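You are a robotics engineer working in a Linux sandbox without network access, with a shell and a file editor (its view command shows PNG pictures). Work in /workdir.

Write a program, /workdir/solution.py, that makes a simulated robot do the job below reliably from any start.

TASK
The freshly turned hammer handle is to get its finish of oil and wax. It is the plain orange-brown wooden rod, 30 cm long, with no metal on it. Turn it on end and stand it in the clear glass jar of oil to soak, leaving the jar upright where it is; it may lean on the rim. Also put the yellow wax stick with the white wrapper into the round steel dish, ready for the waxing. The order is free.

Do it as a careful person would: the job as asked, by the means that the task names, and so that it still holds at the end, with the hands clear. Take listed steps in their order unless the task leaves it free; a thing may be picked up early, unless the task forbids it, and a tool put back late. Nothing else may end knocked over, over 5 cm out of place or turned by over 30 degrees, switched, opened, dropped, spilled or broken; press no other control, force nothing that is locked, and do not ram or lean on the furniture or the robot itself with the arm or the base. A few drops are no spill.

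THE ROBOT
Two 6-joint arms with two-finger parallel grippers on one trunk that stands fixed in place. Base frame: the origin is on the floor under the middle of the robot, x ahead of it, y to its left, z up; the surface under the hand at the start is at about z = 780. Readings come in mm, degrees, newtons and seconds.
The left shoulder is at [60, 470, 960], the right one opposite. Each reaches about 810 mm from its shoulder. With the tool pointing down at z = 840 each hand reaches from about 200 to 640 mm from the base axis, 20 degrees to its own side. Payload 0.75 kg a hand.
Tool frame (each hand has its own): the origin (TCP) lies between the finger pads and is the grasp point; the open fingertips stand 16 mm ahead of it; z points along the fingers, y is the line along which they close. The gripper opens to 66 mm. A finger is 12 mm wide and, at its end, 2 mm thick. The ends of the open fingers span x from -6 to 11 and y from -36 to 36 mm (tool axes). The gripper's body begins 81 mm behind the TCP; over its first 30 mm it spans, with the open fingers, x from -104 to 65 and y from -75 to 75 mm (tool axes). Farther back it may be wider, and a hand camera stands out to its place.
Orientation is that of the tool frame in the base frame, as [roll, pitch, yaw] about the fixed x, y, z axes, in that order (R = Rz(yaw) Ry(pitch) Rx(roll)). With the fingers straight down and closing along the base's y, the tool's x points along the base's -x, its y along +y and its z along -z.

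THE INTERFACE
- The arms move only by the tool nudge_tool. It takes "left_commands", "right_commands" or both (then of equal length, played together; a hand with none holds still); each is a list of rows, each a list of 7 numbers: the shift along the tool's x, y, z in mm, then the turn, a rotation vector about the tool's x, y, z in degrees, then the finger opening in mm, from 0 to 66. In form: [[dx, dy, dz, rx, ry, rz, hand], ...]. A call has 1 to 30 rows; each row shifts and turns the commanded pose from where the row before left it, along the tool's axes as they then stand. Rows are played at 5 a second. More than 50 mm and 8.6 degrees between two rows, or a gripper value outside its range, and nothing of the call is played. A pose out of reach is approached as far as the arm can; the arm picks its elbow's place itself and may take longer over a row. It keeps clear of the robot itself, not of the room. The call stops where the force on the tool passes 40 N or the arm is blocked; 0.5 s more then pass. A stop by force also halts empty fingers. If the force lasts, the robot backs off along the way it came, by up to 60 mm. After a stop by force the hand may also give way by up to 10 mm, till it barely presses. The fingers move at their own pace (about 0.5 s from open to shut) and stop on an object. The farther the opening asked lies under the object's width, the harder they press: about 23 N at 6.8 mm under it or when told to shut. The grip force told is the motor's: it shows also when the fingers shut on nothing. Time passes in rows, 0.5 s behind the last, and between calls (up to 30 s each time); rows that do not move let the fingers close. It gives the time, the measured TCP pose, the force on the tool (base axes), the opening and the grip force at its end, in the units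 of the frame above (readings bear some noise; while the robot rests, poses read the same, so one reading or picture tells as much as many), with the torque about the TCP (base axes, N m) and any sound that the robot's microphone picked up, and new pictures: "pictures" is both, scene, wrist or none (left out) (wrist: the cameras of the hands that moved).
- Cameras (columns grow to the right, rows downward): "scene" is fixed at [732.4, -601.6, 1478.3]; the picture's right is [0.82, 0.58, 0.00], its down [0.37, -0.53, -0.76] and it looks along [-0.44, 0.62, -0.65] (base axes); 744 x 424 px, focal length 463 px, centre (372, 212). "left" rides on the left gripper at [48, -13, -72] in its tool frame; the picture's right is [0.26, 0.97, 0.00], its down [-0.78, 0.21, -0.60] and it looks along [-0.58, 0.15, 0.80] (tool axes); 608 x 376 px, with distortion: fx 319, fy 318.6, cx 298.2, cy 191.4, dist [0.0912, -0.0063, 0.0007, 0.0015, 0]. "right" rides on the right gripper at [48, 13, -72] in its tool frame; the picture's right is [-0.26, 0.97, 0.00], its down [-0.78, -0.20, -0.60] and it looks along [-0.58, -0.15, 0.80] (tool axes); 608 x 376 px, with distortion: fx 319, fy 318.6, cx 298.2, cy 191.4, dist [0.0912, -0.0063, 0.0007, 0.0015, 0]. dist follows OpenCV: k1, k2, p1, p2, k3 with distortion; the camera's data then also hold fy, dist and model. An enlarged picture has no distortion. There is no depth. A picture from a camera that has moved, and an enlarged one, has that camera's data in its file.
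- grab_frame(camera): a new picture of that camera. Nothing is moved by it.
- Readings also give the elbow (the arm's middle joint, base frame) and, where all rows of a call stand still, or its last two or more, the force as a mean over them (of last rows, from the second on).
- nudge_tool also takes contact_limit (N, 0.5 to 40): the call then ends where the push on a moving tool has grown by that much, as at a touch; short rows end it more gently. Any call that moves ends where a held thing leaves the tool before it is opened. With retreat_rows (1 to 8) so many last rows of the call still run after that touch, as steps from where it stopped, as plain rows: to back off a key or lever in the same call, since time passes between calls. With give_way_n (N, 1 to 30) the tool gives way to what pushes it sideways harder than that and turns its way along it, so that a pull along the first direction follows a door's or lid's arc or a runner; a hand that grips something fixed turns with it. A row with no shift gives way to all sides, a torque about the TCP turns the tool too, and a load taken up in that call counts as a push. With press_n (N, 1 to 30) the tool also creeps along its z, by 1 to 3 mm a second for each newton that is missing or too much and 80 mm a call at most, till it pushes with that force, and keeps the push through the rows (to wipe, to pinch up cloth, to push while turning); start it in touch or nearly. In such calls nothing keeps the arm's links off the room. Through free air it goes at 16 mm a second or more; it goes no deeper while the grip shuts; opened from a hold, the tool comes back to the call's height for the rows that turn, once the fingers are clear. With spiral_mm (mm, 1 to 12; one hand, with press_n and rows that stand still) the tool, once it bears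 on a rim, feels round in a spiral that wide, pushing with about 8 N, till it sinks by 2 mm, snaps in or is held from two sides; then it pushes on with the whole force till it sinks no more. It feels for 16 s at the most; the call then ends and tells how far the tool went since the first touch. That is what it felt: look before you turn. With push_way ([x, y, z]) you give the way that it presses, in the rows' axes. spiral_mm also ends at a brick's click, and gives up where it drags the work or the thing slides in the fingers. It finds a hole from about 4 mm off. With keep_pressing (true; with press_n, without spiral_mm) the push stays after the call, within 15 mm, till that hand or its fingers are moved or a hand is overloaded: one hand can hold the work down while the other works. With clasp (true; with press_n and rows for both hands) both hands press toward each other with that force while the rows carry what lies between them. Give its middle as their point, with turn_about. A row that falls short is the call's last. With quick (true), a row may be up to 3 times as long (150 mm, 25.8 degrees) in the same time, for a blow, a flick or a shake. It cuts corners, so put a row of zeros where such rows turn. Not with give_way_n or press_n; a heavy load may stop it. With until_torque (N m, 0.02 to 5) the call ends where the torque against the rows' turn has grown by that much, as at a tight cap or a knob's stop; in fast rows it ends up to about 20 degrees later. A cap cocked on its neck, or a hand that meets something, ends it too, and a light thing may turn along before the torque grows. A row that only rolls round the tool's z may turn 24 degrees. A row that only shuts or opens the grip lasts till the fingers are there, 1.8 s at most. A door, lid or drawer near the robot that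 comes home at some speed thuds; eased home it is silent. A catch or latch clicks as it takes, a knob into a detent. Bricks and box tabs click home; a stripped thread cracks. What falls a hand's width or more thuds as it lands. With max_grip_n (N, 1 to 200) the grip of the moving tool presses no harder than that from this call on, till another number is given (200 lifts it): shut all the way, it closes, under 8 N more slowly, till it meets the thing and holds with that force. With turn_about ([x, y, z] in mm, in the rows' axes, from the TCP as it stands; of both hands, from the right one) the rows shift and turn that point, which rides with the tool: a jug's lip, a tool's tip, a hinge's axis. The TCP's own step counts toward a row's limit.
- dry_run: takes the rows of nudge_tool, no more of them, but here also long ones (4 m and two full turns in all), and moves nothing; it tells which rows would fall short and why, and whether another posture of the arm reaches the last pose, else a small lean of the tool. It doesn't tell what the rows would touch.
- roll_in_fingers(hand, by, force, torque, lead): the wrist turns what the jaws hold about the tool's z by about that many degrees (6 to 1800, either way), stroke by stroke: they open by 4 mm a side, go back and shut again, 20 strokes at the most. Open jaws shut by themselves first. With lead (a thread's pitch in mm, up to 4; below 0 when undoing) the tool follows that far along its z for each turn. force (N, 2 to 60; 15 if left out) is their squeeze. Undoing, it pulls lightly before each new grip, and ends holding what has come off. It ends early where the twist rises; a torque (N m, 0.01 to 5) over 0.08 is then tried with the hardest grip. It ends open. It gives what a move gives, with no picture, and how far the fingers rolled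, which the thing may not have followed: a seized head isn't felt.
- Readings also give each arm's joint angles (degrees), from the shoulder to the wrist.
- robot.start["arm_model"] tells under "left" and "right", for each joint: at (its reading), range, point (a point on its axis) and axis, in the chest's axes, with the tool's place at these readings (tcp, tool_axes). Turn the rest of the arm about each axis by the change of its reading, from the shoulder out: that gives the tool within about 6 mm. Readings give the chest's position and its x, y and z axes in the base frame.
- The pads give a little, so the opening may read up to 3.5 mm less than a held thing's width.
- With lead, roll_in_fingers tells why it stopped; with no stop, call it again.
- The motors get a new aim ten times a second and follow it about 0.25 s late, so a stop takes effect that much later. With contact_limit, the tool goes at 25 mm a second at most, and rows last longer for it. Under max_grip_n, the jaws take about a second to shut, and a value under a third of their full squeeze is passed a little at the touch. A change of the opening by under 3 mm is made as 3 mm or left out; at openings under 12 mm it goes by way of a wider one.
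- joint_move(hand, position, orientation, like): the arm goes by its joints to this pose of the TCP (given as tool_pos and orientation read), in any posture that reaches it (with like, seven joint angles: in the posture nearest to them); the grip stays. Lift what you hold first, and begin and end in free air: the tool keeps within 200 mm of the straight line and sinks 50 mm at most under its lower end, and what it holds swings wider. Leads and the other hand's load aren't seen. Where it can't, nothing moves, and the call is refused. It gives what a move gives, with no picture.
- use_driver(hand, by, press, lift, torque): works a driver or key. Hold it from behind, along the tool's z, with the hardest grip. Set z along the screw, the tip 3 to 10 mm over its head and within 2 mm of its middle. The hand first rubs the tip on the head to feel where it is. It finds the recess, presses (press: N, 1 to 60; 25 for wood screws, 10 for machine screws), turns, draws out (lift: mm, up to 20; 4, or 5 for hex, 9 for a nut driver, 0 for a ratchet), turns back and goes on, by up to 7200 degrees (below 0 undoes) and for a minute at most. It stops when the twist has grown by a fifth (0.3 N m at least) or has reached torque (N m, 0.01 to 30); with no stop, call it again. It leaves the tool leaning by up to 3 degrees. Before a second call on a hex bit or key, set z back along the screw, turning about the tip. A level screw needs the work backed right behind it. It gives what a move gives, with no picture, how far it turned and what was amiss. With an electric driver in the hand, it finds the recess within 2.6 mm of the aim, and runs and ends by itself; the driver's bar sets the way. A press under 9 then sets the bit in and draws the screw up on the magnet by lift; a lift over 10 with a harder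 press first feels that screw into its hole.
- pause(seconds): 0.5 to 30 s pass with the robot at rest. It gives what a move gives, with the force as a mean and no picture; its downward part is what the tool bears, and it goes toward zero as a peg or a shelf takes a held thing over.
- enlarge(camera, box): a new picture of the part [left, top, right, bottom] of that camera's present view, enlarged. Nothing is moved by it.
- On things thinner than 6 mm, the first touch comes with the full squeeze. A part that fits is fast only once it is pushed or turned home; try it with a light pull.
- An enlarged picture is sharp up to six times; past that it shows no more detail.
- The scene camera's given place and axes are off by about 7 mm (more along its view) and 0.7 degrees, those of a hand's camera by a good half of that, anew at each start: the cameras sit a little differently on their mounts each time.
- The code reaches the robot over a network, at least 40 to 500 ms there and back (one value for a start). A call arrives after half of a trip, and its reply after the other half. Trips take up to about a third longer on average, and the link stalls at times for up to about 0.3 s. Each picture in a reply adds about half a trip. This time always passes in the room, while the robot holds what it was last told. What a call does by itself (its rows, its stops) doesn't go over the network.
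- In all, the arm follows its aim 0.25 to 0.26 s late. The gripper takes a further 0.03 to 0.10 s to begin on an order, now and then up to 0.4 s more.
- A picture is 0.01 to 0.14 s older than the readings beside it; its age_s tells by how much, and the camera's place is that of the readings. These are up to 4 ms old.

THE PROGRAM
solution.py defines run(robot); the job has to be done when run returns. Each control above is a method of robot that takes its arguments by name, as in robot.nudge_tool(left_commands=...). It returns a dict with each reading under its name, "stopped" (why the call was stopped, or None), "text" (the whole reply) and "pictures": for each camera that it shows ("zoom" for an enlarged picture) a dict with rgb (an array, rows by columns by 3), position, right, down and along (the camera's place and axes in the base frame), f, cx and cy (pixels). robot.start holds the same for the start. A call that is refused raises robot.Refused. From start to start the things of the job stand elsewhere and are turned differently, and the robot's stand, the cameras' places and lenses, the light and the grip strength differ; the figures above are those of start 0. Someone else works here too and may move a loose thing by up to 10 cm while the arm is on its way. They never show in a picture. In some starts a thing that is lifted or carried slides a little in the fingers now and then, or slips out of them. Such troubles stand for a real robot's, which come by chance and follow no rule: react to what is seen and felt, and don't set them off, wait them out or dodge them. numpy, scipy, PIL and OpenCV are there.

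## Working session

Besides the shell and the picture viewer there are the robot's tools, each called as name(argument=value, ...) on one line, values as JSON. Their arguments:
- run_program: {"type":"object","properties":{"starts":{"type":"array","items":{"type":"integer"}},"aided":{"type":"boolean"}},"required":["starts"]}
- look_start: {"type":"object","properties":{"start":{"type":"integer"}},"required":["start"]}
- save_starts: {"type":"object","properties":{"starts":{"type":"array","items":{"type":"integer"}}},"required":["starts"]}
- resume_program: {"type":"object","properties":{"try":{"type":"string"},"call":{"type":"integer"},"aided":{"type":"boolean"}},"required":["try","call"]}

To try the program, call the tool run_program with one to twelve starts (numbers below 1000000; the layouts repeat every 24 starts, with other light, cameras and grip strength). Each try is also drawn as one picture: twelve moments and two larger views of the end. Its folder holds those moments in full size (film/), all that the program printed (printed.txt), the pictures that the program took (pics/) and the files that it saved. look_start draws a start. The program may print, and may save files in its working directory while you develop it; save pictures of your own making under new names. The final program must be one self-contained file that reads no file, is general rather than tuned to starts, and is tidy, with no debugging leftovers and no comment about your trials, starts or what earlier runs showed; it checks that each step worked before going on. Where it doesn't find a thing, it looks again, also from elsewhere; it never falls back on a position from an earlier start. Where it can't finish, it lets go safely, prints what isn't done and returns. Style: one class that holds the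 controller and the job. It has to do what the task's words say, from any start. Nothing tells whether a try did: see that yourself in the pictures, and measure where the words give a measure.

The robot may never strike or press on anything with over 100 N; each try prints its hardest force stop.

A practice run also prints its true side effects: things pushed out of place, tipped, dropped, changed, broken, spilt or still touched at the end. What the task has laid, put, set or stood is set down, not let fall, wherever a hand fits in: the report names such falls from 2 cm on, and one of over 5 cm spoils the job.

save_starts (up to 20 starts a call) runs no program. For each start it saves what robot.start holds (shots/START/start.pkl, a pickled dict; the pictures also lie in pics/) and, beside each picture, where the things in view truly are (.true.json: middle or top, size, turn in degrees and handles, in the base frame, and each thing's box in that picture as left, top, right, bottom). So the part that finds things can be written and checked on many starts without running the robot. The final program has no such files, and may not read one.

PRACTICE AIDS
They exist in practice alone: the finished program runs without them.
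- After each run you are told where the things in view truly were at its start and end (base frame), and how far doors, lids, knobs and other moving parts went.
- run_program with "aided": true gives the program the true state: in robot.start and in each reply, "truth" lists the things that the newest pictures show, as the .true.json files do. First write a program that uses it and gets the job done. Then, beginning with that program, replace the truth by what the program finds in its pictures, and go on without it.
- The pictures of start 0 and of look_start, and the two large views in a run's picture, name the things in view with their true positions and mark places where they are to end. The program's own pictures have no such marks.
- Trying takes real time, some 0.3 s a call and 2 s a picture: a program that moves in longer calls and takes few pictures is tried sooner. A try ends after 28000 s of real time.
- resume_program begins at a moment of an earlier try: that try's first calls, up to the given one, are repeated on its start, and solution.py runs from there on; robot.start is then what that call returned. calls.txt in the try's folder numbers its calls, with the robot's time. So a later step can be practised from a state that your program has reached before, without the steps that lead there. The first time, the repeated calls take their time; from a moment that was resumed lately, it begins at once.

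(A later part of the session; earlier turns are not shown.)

```bash
cd /workdir; sed -n 900,1441p dev/core.py
```

```text
        count = int(abs(joints - arm.joints) @ [2, 2, 1.5, 1, 1, 1] / 6.5) + 1
        path = self.as_read(hand, self.forward(hand, np.linspace(arm.joints, joints, count + 1))[0])
        steps = inv(path[:-1]) @ path[1:]
        for first in range(0, count, 30):
            if self.nudge(hand, steps[first:first + 30]):
                raise RuntimeError(f'the {hand} arm was stopped on its way')
        return abs(joints - arm.joints).max() < 12

    def arrive(self, hand, tool, flip, lift=0):
        """Travel to a pose, or to above it with the shoulder raised by some degrees."""
        self.travel(hand, self.solve(hand, tool)[0][flip] - [0, lift, 0, 0, 0, 0])

    def park(self, hand):
        """Take a hand out of the other's way and out of the scene camera's view of the table."""
        aside = pose([250, 380 * SIDE[hand], 1100], turn('ZY', -25 * SIDE[hand], 180))
        self.arrive(hand, aside, 0)

    # ----------------------------------------------------------------------------------- finding

    def calibrate(self, hand):
        """Find how the camera sits on the gripper from where it sees the fingertips."""
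        view, tool = self.view(hand), self.tool(hand)
        view.clear[:] = 1
        view.clear[int(self.project(view, place(tool, -12 * UP))[0][0, 1]):] = 0
        shape = self.finger_shape(self.arms[hand].gap, 50, 0.02)
        sight = unit(tool[:3, 3] - view.pose[:3, 3])
        guesses = [moved(tool, sight * depth) for depth in (-6, 0, 6)]
        guess = self.search(view, shape, guesses, disc(sight, 12, 1.5), 1.5)[0]
        fit = self.refine(view, shape, guess, np.array([4, 4, 4, 0.4, 0.4, 0.4]), 3)
        if fit.score > 0.5:
            self.arms[hand].mount = inv(fit.pose) @ view.pose

    def survey(self):
        """Find all things, with the hands out of the way."""
        first = self.overview is None
        for hand in () if first else SIDE:
            self.park(hand)
        self.overview = self.view('scene')
        for name, stick in STICKS.items():
            if name in self.done and self.in_vessel('scene', name):
                self.confirm('scene', stick.vessel, self.things[stick.vessel])
            else:
                self.find(stick.vessel, whole=self.overview)
                self.find(name, whole=self.overview)
        for hand, arm in self.arms.items():
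            if first:
                self.look({}, [hand], landmarks=True)
                arm.usual = arm.shift, arm.twist
            # What was learnt from a load, which may have sat askew, holds no longer.
            arm.shift, arm.twist = arm.usual

    def refresh(self):
        """Check on the things that the scene camera can see; true if one had to be found anew."""
        names = [name for name in self.things if name not in self.done and self.doubt[name] < 5
                 and not (self.load and self.load.name == name)]
        changed = False
        for name in names:
            before = self.things[name]
            view = self.view('scene', {name: before})
            if self.load:
                view = self.past_load(view, self.things[self.load.name])
            in_view = self.match(view, SHAPES[name], before, 2).seen > 0.6
            if in_view and not self.confirm('scene', name, before, view):
                self.find(name)
            if name not in self.things:
                return True
            shift, spin = offset(before, self.things[name])
            changed |= norm(shift) > 10 or (name in STICKS and np.degrees(norm(spin)) > 8)
        return changed

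    def seek_load_and_vessel(self):
        """Take the load aside, so that it and its vessel are in plain view, and find both anew."""
        name, hand = self.load.name, self.load.hand
        self.back_out()
        self.park(OTHER[hand])
        aside = self.arms[hand].joints - np.outer((15, 25, 35, -20, 0), [1, 0, 0, 0, 0, 0])
        room = self.room_on_the_way(hand, aside, self.forward(hand, aside)[0])
        self.travel(hand, aside[np.minimum(room, 30).argmax()])
        self.find(STICKS[name].vessel)
        self.look({name: 60}, ['scene', hand])

    def find(self, name, whole=None):
        """Look for a thing where it was, on the table and in its vessel, from ever new places."""
        self.done.discard(name)
        for camera in self.lookouts():
            score = name in self.things and self.confirm(camera, name, self.things[name])
            plain = PROOF[name] + 0.15
            for guess in self.scan(whole or self.view(camera), name) if score < plain else ():
                if score < plain:
                    score = max(score, self.confirm(camera, name, guess, rival=score))
            if (name in STICKS and self.in_vessel(camera, name, score)) or score:
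                return
            whole = None
        self.things.pop(name, None)
        if self.load and name == STICKS[self.load.name].vessel:
            raise RuntimeError(f'the {name} is nowhere to be seen')

    def lookouts(self):
        """The scene camera; the same with the hands aside; the hands, moved over the table."""
        yield 'scene'
        free = [hand for hand in SIDE if not (self.load and self.load.hand == hand)]
        for hand in free:
            self.park(hand)
        yield 'scene'
        for x, y in ((450, 60), (580, -40), (400, -100), (520, 260)):
            for hand in free:
                target = np.array([x, y * SIDE[hand], TABLE])
                tools, _ = self.viewpoints(hand, target, *grid(range(0, 360, 20), (50, 60), [380]))
                cost, joints = self.strain(hand, tools[:, None])
                cost = cost + abs(joints[:, :, 0] - self.arms[hand].joints).sum(-1) / 300
                if cost.min() < EASY:
                    self.set_fingers(hand, WIDE)
                    self.travel(hand, joints[np.unravel_index(cost.argmin(), cost.shape)][0])
                    yield hand
                    self.park(hand)

    @staticmethod
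    def resting(name):
        return TABLE + (STICKS[name].rest if name in STICKS else 0)

    def scan(self, view, name):
        """The likeliest poses for a thing anywhere on the table."""
        shape = SHAPES[name]
        anchor = shape[0][1].mean(0) * [name != 'handle', 0, 1]
        middle = np.array([520, -100, self.resting(name)])
        shifts = disc(UP, 560, 4.0)
        shifts = shifts[abs(shifts[:, 0]) < 320]
        colour = view.maps[..., shape[0][0]]
        sizes = 3 if name in STICKS else int(view.f / 24), int(view.f / 14)
        blurred = np.dstack([cv2.blur(colour, (size, size)) for size in sizes])
        pixels = self.project(view, middle + anchor * UP + shifts)[0]
        here, around = (self.sample(blurred, pixels, k, 0) for k in (0, 1))
        count = np.clip((here > 0.4).sum(), 1, 4000 if name in STICKS else None)
        shifts = shifts[np.argsort((here <= 0.4) + around - here)[:count]]
        headings = np.arange(0, 360, {'handle': 3, 'wax': 8}.get(name, 360))
        guesses = pose(middle, turn('Z', headings)) @ pose(anchor * [-1, 0, 0])
        return self.search(view, shape, guesses, shifts, 4.0, 4)

    def confirm(self, camera, name, guess, view=None, rival=0):
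        """Fit a thing on the table near a guess; if it is there, keep the pose, give a score."""
        view, scene = view or self.view(camera, {name: guess}), camera == 'scene'
        play = ON_TABLE * (1 if scene else [1, 1, 15, 4, 4, 1])
        shifts, fits = disc(UP, 16 if scene else 32, 2.0), []
        if name == 'handle':
            shifts = shifts + 2 * np.outer(shifts @ guess[:3, 0], guess[:3, 0])
        for end in (0, 180) if name in STICKS else [0]:
            guesses = [moved(guess, spin=UP * np.radians(end + angle))
                       for angle in (range(-8, 9, 2) if name in STICKS else [0])]
            best = self.search(view, SHAPES[name], guesses, shifts, 2.0)[0]
            fits.append(self.refine(view, SHAPES[name], best, play))
        fit = max(fits, key=lambda fit: fit.score)
        if fit.score < max(PROOF[name], rival) or fit.seen < 0.4 or not self.filled(name, fit):
            return 0
        heading = np.degrees(np.arctan2(fit.pose[1, 0], fit.pose[0, 0])) * (name in STICKS)
        self.things[name] = pose(np.r_[fit.pose[:2, 3], self.resting(name)], turn('Z', heading))
        self.doubt[name] = 1.5 if scene else 25
        return fit.score

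    def filled(self, name, fit):
        """Whether a fitted outline has the thing's colour within it."""
        colour, part = SHAPES[name][0]
        inner = [part.mean(0) + share * (part - part.mean(0)) for share in (0.3, 0.55, 0.8)]
        pixels = self.project(fit.view, place(fit.pose, np.vstack(inner)))[0]
        pixels = pixels[self.sample(fit.view.clear[..., None], pixels, 0, 0) > 0]
        return self.sample(fit.view.maps, pixels, colour, 0).sum() >= 0.42 * len(pixels)

    def in_vessel(self, camera, name, rival=0):
        """Whether a stick is seen resting in its vessel, with a better score than a rival place."""
        stick = STICKS[name]
        if stick.vessel not in self.things:
            return False
        vessel, middle = VESSELS[stick.vessel], self.things[stick.vessel][:3, 3]
        if name == 'handle':
            upright, lean, heading = grid((90, -90), range(0, 21, 5), range(0, 360, 20))
            rotation = turn('ZY', heading, upright + lean)
            rising = rotation[..., 0] * np.sign(rotation[:, 2:, 0])
            position = UP * (vessel.floor + 55) + rising * (stick.half - 55)
        else:
            slope, heading = grid(range(-32, 33, 8), range(0, 360, 12))
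            rotation, position = turn('ZY', heading, slope), UP * (vessel.floor + 31)
        guesses = pose(middle + position, rotation)
        view = self.view(camera, {stick.vessel: self.things[stick.vessel], name: guesses[0]})
        sight = unit(middle - view.pose[:3, 3])
        shifts = disc(sight, 21 if camera == 'scene' else 39, 3.0)
        likeliest = [self.search(view, SHAPES[name], some, shifts, 3.0)[0]
                     for some in np.array_split(guesses, 2 if name == 'handle' else 3)]
        fit = max((self.refine(view, SHAPES[name], guess, IN_VESSEL) for guess in likeliest),
                  key=lambda fit: fit.score)
        if fit.score < max(0.5, rival) or fit.seen < 0.4:
            return False
        self.things[name] = fit.pose
        self.done.add(name)
        return True

    def look(self, wanted, cameras, landmarks=False):
        """Fit the hands' true poses and the load's to new pictures; true if all wanted is seen.

        Each wanted thing comes with the distance within which it is sought. With landmarks, the
        other things on the table are used too, where they are plainly seen.
        """
        others = [name for name in self.things if landmarks and name not in (*wanted, *self.done)]
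        poses = self.reconcile(self.sightings(wanted, others, cameras))
        for key, found in poses.items():
            if key in SIDE:
                self.correct(key, found)
            else:
                self.things[key] = found
        if self.load and self.load.name in poses:
            hand, found = self.load.hand, poses[self.load.name]
            self.load.held = self.centred(inv(self.tool(hand)) @ found)
            self.correct(hand, found @ inv(self.load.held))
        return set(wanted) <= set(poses)

    def sightings(self, wanted, others, cameras):
        """Names and fits of things in new pictures; none if a vessel has plainly left its place."""
        carried = self.load.name if self.load else None
        framed = {name: self.things[name] for name in wanted}
        views = [self.view(camera, framed if camera == 'scene' else None) for camera in cameras]
        sightings = []
        for view in views:
            if carried and carried not in wanted:
                view = self.past_load(view, self.things[carried])
            for name in (*wanted, *others):
                fit = self.spot(view, name, wanted.get(name, 15))
                proven = fit.seen > 0.25 and fit.score > (0.48 if name in wanted else 0.65)
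                gone = view.camera == 'scene' and fit.seen > 0.6 and fit.score < 0.35
                if proven and (name == carried or self.filled(name, fit)):
                    sightings.append((name, fit))
                elif gone and name in VESSELS:
                    return []
                if name == carried:
                    view = self.past_load(view, fit.pose)
        return sightings

    def reconcile(self, sightings):
        """The poses of things and hands that agree with the sightings, the odd ones left out."""
        while sightings:
            priors = self.priors(sightings)
            poses = {key: prior for key, (prior, _) in priors.items()}
            for noise in (20, 8, 3, 1.5):
                self.adjust(sightings, poses, priors, noise)
            for reach in (3, 2, 1.5):
                checked = [(name, self.match(fit.view, SHAPES[name], poses[name], reach))
                           for name, fit in sightings]
                self.adjust(checked, poses, priors, 0.6)
            kept = [after.score / before.score
                    for (_, before), (_, after) in zip(sightings, checked)]
            if min(kept) > 0.6:
                return poses
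            del sightings[int(np.argmin(kept))]
        return {}

    def priors(self, sightings):
        """Where the hands and things in the sightings are thought to be, and how firmly."""
        priors = {fit.view.camera: (self.tool(fit.view.camera), HAND_PLAY)
                  for _, fit in sightings if fit.view.camera != 'scene'}
        # Only the scene camera can tell that a thing is elsewhere and not the hand.
        placed = [name for name, fit in sightings if fit.view.camera == 'scene']
        for name, _ in sightings:
            doubt = 1 if name in placed else self.doubt[name] / 20
            play = ON_TABLE * [doubt, doubt, 1, 1, 1, doubt]
            if self.load and name == self.load.name:
                located = self.arms[self.load.hand].located
                play = IN_HAND[name] * np.repeat([0.4 if located else 1, 1], 3)
            priors[name] = (self.things[name], play)
        return priors

    def spot(self, view, name, slack):
        """The best fit of a thing in one picture, near where it is expected."""
        guesses, play = [self.things[name]], IN_PICTURE
        ray = guesses[0][:3, 3] - view.pose[:3, 3]
        sight = unit(ray)
        if self.load and self.load.name == name:
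            slipped = pose(rotation=turn('Y', np.linspace(-0.5, 0.5, 11) * slack))
            guesses, play = self.tool(self.load.hand) @ slipped @ self.load.held, IN_HAND[name]
        elif view.camera in SIDE and not self.arms[view.camera].located:
            slack += min(0.12 * norm(ray), 45)
        guesses = [moved(guess, spin=sight * np.radians(angle))
                   for guess in guesses for angle in np.linspace(-1, 1, 7) * min(9, slack / 4)]
        guess = self.search(view, SHAPES[name], guesses, disc(sight, slack, 3.0), 3.0)[0]
        return self.refine(view, SHAPES[name], guess, play)

    # ---------------------------------------------------------------------------------- pictures

    @staticmethod
    def optics(picture):
        axes = Rotation.from_matrix(np.c_[picture['right'], picture['down'], picture['along']])
        return SimpleNamespace(pose=pose(picture['position'], axes.as_matrix()),
                               f=float(picture['f']),
                               centre=np.float32([picture['cx'], picture['cy']]) - 0.5)

    @staticmethod
    def hues(rgb):
        """Red over green, green over blue, and brightness, all as logarithms."""
        red, green, blue = np.moveaxis(np.log(rgb.astype(np.float32) + 6), -1, 0)
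        return red - green, green - blue, green

    def wood_hue(self, rgb):
        red, yellow, light = self.hues(rgb)
        wood = (red > 0.1) & (yellow > 0.3) & (light > 4.4) & (rgb[..., 0] < 250)
        return (np.median(red[wood]), np.median(yellow[wood])) if wood.any() else (0.3, 0.6)

    def view(self, camera, things=None):
        """A new picture, enlarged round the given things, with its features and what hides it."""
        size, lens = np.array(self.size[camera]), self.lens[camera]
        if camera in SIDE:
            lens.pose = self.tool(camera) @ self.arms[camera].mount
        low, high, depth = 0 * size, size, np.inf
        if things:
            pixels, depths = self.project(lens, np.vstack(
                [place(thing, part) for name, thing in things.items() for _, part in SHAPES[name]]))
            depth = depths.mean()
            half = np.maximum(np.ptp(pixels, axis=0) / 2 + 60 * lens.f / max(depth, 60), size / 12)
            half = np.minimum(half, size / 2)
            middle = np.clip((pixels.min(0) + pixels.max(0)) / 2, half, size - half)
            low, high = middle - half, middle + half
        box = [int(edge) for edge in (*low, *high)]
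        picture = self.robot.enlarge(camera=camera, box=box)['pictures']['zoom']
        view = self.optics(picture)
        view.camera, view.rgb = camera, picture['rgb']
        if camera in SIDE:
            view.pose = lens.pose
        self.add_features(view)
        self.mask_arms(view, depth)
        return view

    def add_features(self, view):
        """Maps of how each pixel differs from the bench's wood, whatever the light."""
        red, yellow, light = self.hues(view.rgb)
        red, yellow = red - self.wood[view.camera][0], yellow - self.wood[view.camera][1]
        # Where the red is overexposed, it is made up from the yellow that goes with it.
        red = np.where(view.rgb[..., 0] < 250, red, np.maximum(red, yellow))
        wood = (abs(red) < 0.08) & (abs(yellow) < 0.17)
        if wood.mean() > 0.05:
            red, yellow, light = (hue - np.median(hue[wood]) for hue in (red, yellow, light))
        else:
            light = light - np.percentile(light, 75)
        # The oil is dark amber but where it mirrors a lamp; such a patch is wider than a shaving.
        amber = ramp(yellow - light, 0.3, 1.2) * ramp(yellow, -0.1, 0.15)
        width = int(6 * view.f / max(view.pose[2, 3] - TABLE, 200)) | 1
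        sheen = cv2.morphologyEx(ramp(-red - yellow, 0.3, 0.55) * ramp(light, -0.7, -0.4),
                                 cv2.MORPH_OPEN, np.ones((width, width)))
        maps = {ORANGE: ramp(red, 0.04, 0.28) * ramp(light, -1.8, -1.3),
                YELLOW: ramp(red + 0.3 * yellow, -0.02, 0.13) * ramp(light, -1.5, -1.1),
                WHITE: ramp(-red - yellow, 0.03, 0.38) * ramp(light, -1.2, -0.6),
                GREY: ramp(-red - yellow, 0.2, 0.5), DARKER: -4 * light,
                BLACK: ramp(-light, 0.3, 1.0), OIL: np.maximum(amber, sheen)}
        view.maps = np.float32(np.dstack([maps[feature] for feature in sorted(maps)]))
        view.bare = np.float32((abs(red) < 0.08) & (abs(yellow) < 0.17) & (light > -0.8))

    def mask_arms(self, view, depth):
        """Mark the pixels that the robot's own parts cover, as far as they lie before a depth."""
        view.clear = np.ones(view.rgb.shape[:2], np.uint8)
        for hand, arm in self.arms.items():
            if hand == view.camera:
                fingers = self.finger_shape(arm.gap, 66, 0.3)
                self.paint(view.clear, 0, view, fingers, self.tool(hand), view.f / 40)
                continue
            balls, radii = self.arm_balls(hand, arm.joints, arm.gap)
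            for pixel, distance, radius in zip(*self.project(view, balls), radii):
                if radius < distance < depth + 10:
                    size = int((radius + 3) * view.f / distance)
                    cv2.circle(view.clear, np.int32(pixel), size, 0, -1)

    def past_load(self, view, load):
        """The same view without the load, and with a wider margin round all that hides it."""
        view = SimpleNamespace(**{**vars(view), 'clear': view.clear.copy()})
        depth = self.project(view, load[:3, 3])[1]
        if depth > 30:
            self.paint(view.clear, 0, view, SHAPES[self.load.name], load, 1)
        width = 2 * int(5 * view.f / max(depth, 300)) + 1
        view.clear = cv2.erode(view.clear, np.ones((width, width)))
        return view

    def paint(self, image, value, view, shape, thing, border):
        for _, part in shape:
            hull = cv2.convexHull(np.int32(self.project(view, place(thing, part))[0].round()))
            cv2.fillConvexPoly(image, hull, value)
            cv2.polylines(image, [hull], True, value, int(border))

    @staticmethod
    def finger_shape(gap, length, flare):
        tip = np.array([[x, gap / 2 + y, 16] for x in (-2.1, 7.4) for y in (0, 1.6)])
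        root = tip + length * np.array([[x, y, -1] for x in (-0.18, 0.33) for y in (0, flare)])
        return [(BLACK, np.vstack([tip, root]) * [1, side, 1]) for side in (1, -1)]

    @staticmethod
    def project(view, points):
        eye = view.pose.astype(points.dtype)
        local = (points - eye[:3, 3]) @ eye[:3, :3]
        depth = np.maximum(local[..., 2], 1.0)
        return local[..., :2] * (view.f / depth)[..., None] + view.centre, depth

    @staticmethod
    def sample(maps, pixels, features, outside):
        height, width = maps.shape[:2]
        column, row = np.moveaxis(np.int32(np.floor(pixels + 0.5)), -1, 0)
        inside = (column >= 0) & (column < width) & (row >= 0) & (row < height)
        return np.where(inside, maps[row * inside, column * inside, features], outside)

    def outline(self, view, shape, thing, step):
        """Points along a shape's outline in a picture, their outward normals and their features."""
        eye, parts = (inv(thing) @ view.pose)[:3, 3], []
        for feature, cloud in shape:
            pixels, depth = self.project(view, place(thing, cloud))
            if depth.min() > 12:
                hull = cv2.convexHull(np.float32(pixels), returnPoints=False)[:, 0]
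                edges = np.roll(pixels[hull], -1, 0) - pixels[hull]
                parts.append(SimpleNamespace(feature=feature, ring=cloud[hull], pixels=pixels[hull],
                                             normals=unit(edges[:, ::-1] * [1, -1] + 1e-9),
                                             distance=norm(cloud.mean(0) - eye)))
        opaque = shape[-1][0] != DARKER      # a vessel's inner outline shows within its outer one
        points, normals, features = [np.zeros((0, 3))], [np.zeros((0, 2))], [np.zeros(0, int)]
        for part in parts:
            sides = np.roll(part.ring, -1, 0) - part.ring
            lengths = norm(sides, axis=1)
            ends = np.cumsum(lengths)
            stations = np.arange(step / 2, ends[-1], step)
            side = np.searchsorted(ends, stations)
            share = 1 - (ends[side] - stations) / lengths[side]
            line = part.ring[side] + sides[side] * share[:, None]
            pixels, depth = self.project(view, place(thing, line))
            beyond = pixels + part.normals[side] * (view.f / depth)[:, None]
            shown = np.ones(len(line), bool)
            for other in parts:
                covers = other.feature == part.feature or other.distance < part.distance
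                if opaque and other is not part and covers:
                    shown &= ((beyond[:, None] - other.pixels) * other.normals).sum(-1).max(1) > 0
            points.append(line[shown])
            normals.append(part.normals[side][shown])
            features.append(np.full(shown.sum(), part.feature))
        return np.vstack(points), np.vstack(normals), np.concatenate(features)

    def search(self, view, shape, guesses, shifts, step, count=1):
        """Of all guesses with all shifts, those whose outline has the most contrast across it."""
        scale = view.f / max(self.project(view, guesses[0][:3, 3])[1], 60)
        maps = cv2.GaussianBlur(view.maps, (0, 0), max(0.4, 0.35 * step * scale))
        maps[view.clear == 0] = np.nan
        scores = np.zeros((len(guesses), len(shifts)))
        for guess, score in zip(guesses, scores):
            points, normals, features = self.outline(view, shape, guess, 6.0)
            if len(points) < 8:
                continue
            shifted = np.float32(place(guess, points)) + np.float32(shifts)[:, None]
            pixels, depth = self.project(view, shifted)
            across = np.float32(normals) * (0.9 * step * view.f / np.maximum(depth, 30))[..., None]
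            contrast = np.clip(self.sample(maps, pixels - across, features, np.nan)
                               - self.sample(maps, pixels + across, features, np.nan), -0.4, 1)
            seen = np.isfinite(contrast).sum(1)
            score[:] = np.nansum(contrast, 1) / np.maximum(seen, 0.6 * len(points))
        found = []
        for _ in range(count):
            guess, shift = np.unravel_index(scores.argmax(), scores.shape)
            found.append(moved(guesses[guess], shifts[shift]))
            scores[:, norm(shifts - shifts[shift], axis=1) < 40] = -1
        return found

    def match(self, view, shape, thing, reach):
        """Pair outline points with edges within reach; the score is the share that lie on one."""
        points, normals, features = self.outline(view, shape, thing, 3.0)
        pixels, depth = self.project(view, place(thing, points))
        fit = SimpleNamespace(view=view, pose=thing, points=points[:0], score=0.0, seen=0.0)
        if len(points) < 8:
            return fit
        scale = view.f / np.maximum(depth, 30)
        width, span = max(1.2, 0.5 * np.median(scale)), max(2.5, reach * np.median(scale))
        offsets = np.arange(-span, span + 0.01, 0.5)

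        def across(image, shift):
            at = np.float32(pixels[:, None] + normals[:, None] * (offsets + shift)[:, None])
            return cv2.remap(image, at[..., 0], at[..., 1], cv2.INTER_LINEAR)

        clear = (across(view.clear, -width) & across(view.clear, width)).all(1) & (depth > 20)
        steps = np.zeros((len(points), len(offsets)), np.float32)
        for feature in set(features):
            image = np.ascontiguousarray(view.maps[..., feature])
            contrast = sum(across(image, -k * width) - across(image, k * width)
                           for k in (0.5, 1, 1.5)) / 3
            steps[features == feature] = contrast[features == feature]
        peaks, inner = np.zeros_like(steps), steps[:, 1:-1]
        peaks[:, 1:-1] = inner * ((inner >= steps[:, :-2]) & (inner > steps[:, 2:]))
        best = (np.tanh(peaks) * (1 - 0.5 * (offsets / span) ** 2)).argmax(1)
        strength = ramp(peaks[np.arange(len(points)), best], 0.12, 0.45) * clear
        found = np.flatnonzero(strength)
        before, peak, after = (steps[found, best[found] + k] for k in (-1, 0, 1))
        gaps = offsets[best[found]] + 0.25 * (before - after) / (before - 2 * peak + after - 1e-9)
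        fit.points, fit.normals, fit.weights = points[found], normals[found], strength[found]
        fit.pixels = pixels[found] + fit.normals * gaps[:, None]
        fit.seen = clear.mean()
        votes = ramp(steps[:, abs(offsets) <= max(1.5, np.median(scale))].max(1), 0.12, 0.45)
        fit.score = votes[clear].sum() / max(clear.sum(), 0.4 * len(points))
        return fit

    def refine(self, view, shape, guess, play, reach=5.0):
        """Draw a shape's outline onto the edges in one picture."""
        poses = {'thing': guess}
        for reach in (reach, 0.7 * reach, 3, 2, 1.5):
            self.adjust([('thing', self.match(view, shape, poses['thing'], reach))], poses,
                        {'thing': (guess, play)}, max(0.6, reach / 3))
        return self.match(view, shape, poses['thing'], 1.5)

    def adjust(self, sightings, poses, priors, noise):
        """Robust least squares: move things and hands until outlines lie on their matched edges."""
        slots = {key: slice(6 * k, 6 * k + 6) for k, key in enumerate(priors)}
        firmness = block_diag(*[guess[:3, :3] / spread ** 2 @ guess[:3, :3].T
                                for guess, play in priors.values()
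                                for spread in (play[:3], np.radians(play[3:]))])

        def follow_hands():
            for _, fit in sightings:
                if fit.view.camera in priors:
                    fit.view.pose = poses[fit.view.camera] @ self.arms[fit.view.camera].mount

        for _ in range(3):
            follow_hands()
            normal = firmness.copy()
            pull = firmness @ np.ravel([offset(poses[key], priors[key][0]) for key in priors])
            for name, fit in sightings:
                if not len(fit.points):
                    continue
                view, points = fit.view, place(poses[name], fit.points)
                pixels, depth = self.project(view, points)
                errors = ((fit.pixels - pixels) * fit.normals).sum(1) * depth / view.f
                inward = ((view.centre - pixels) * fit.normals).sum(1) / view.f
                ways = np.c_[fit.normals, inward] @ view.pose[:3, :3].T
                spread = np.maximum(noise, 0.6 * depth / view.f)
                weights = fit.weights / (spread ** 2 + errors ** 2) * min(1, 30 / len(errors))
                slopes = np.zeros((len(errors), len(pull)))
                for key, sign in ((name, 1), (view.camera, -1)):
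                    if key in priors:
                        levers = np.cross(points - poses[key][:3, 3], ways)
                        slopes[:, slots[key]] = sign * np.c_[ways, levers]
                normal += slopes.T @ (slopes * weights[:, None])
                pull += slopes.T @ (weights * errors)
            change = np.linalg.solve(normal, pull)
            for key, slot in slots.items():
                poses[key] = moved(poses[key], *change[slot].reshape(2, 3))
        follow_hands()


def run(robot):
    FinishingJob(robot).run()
```

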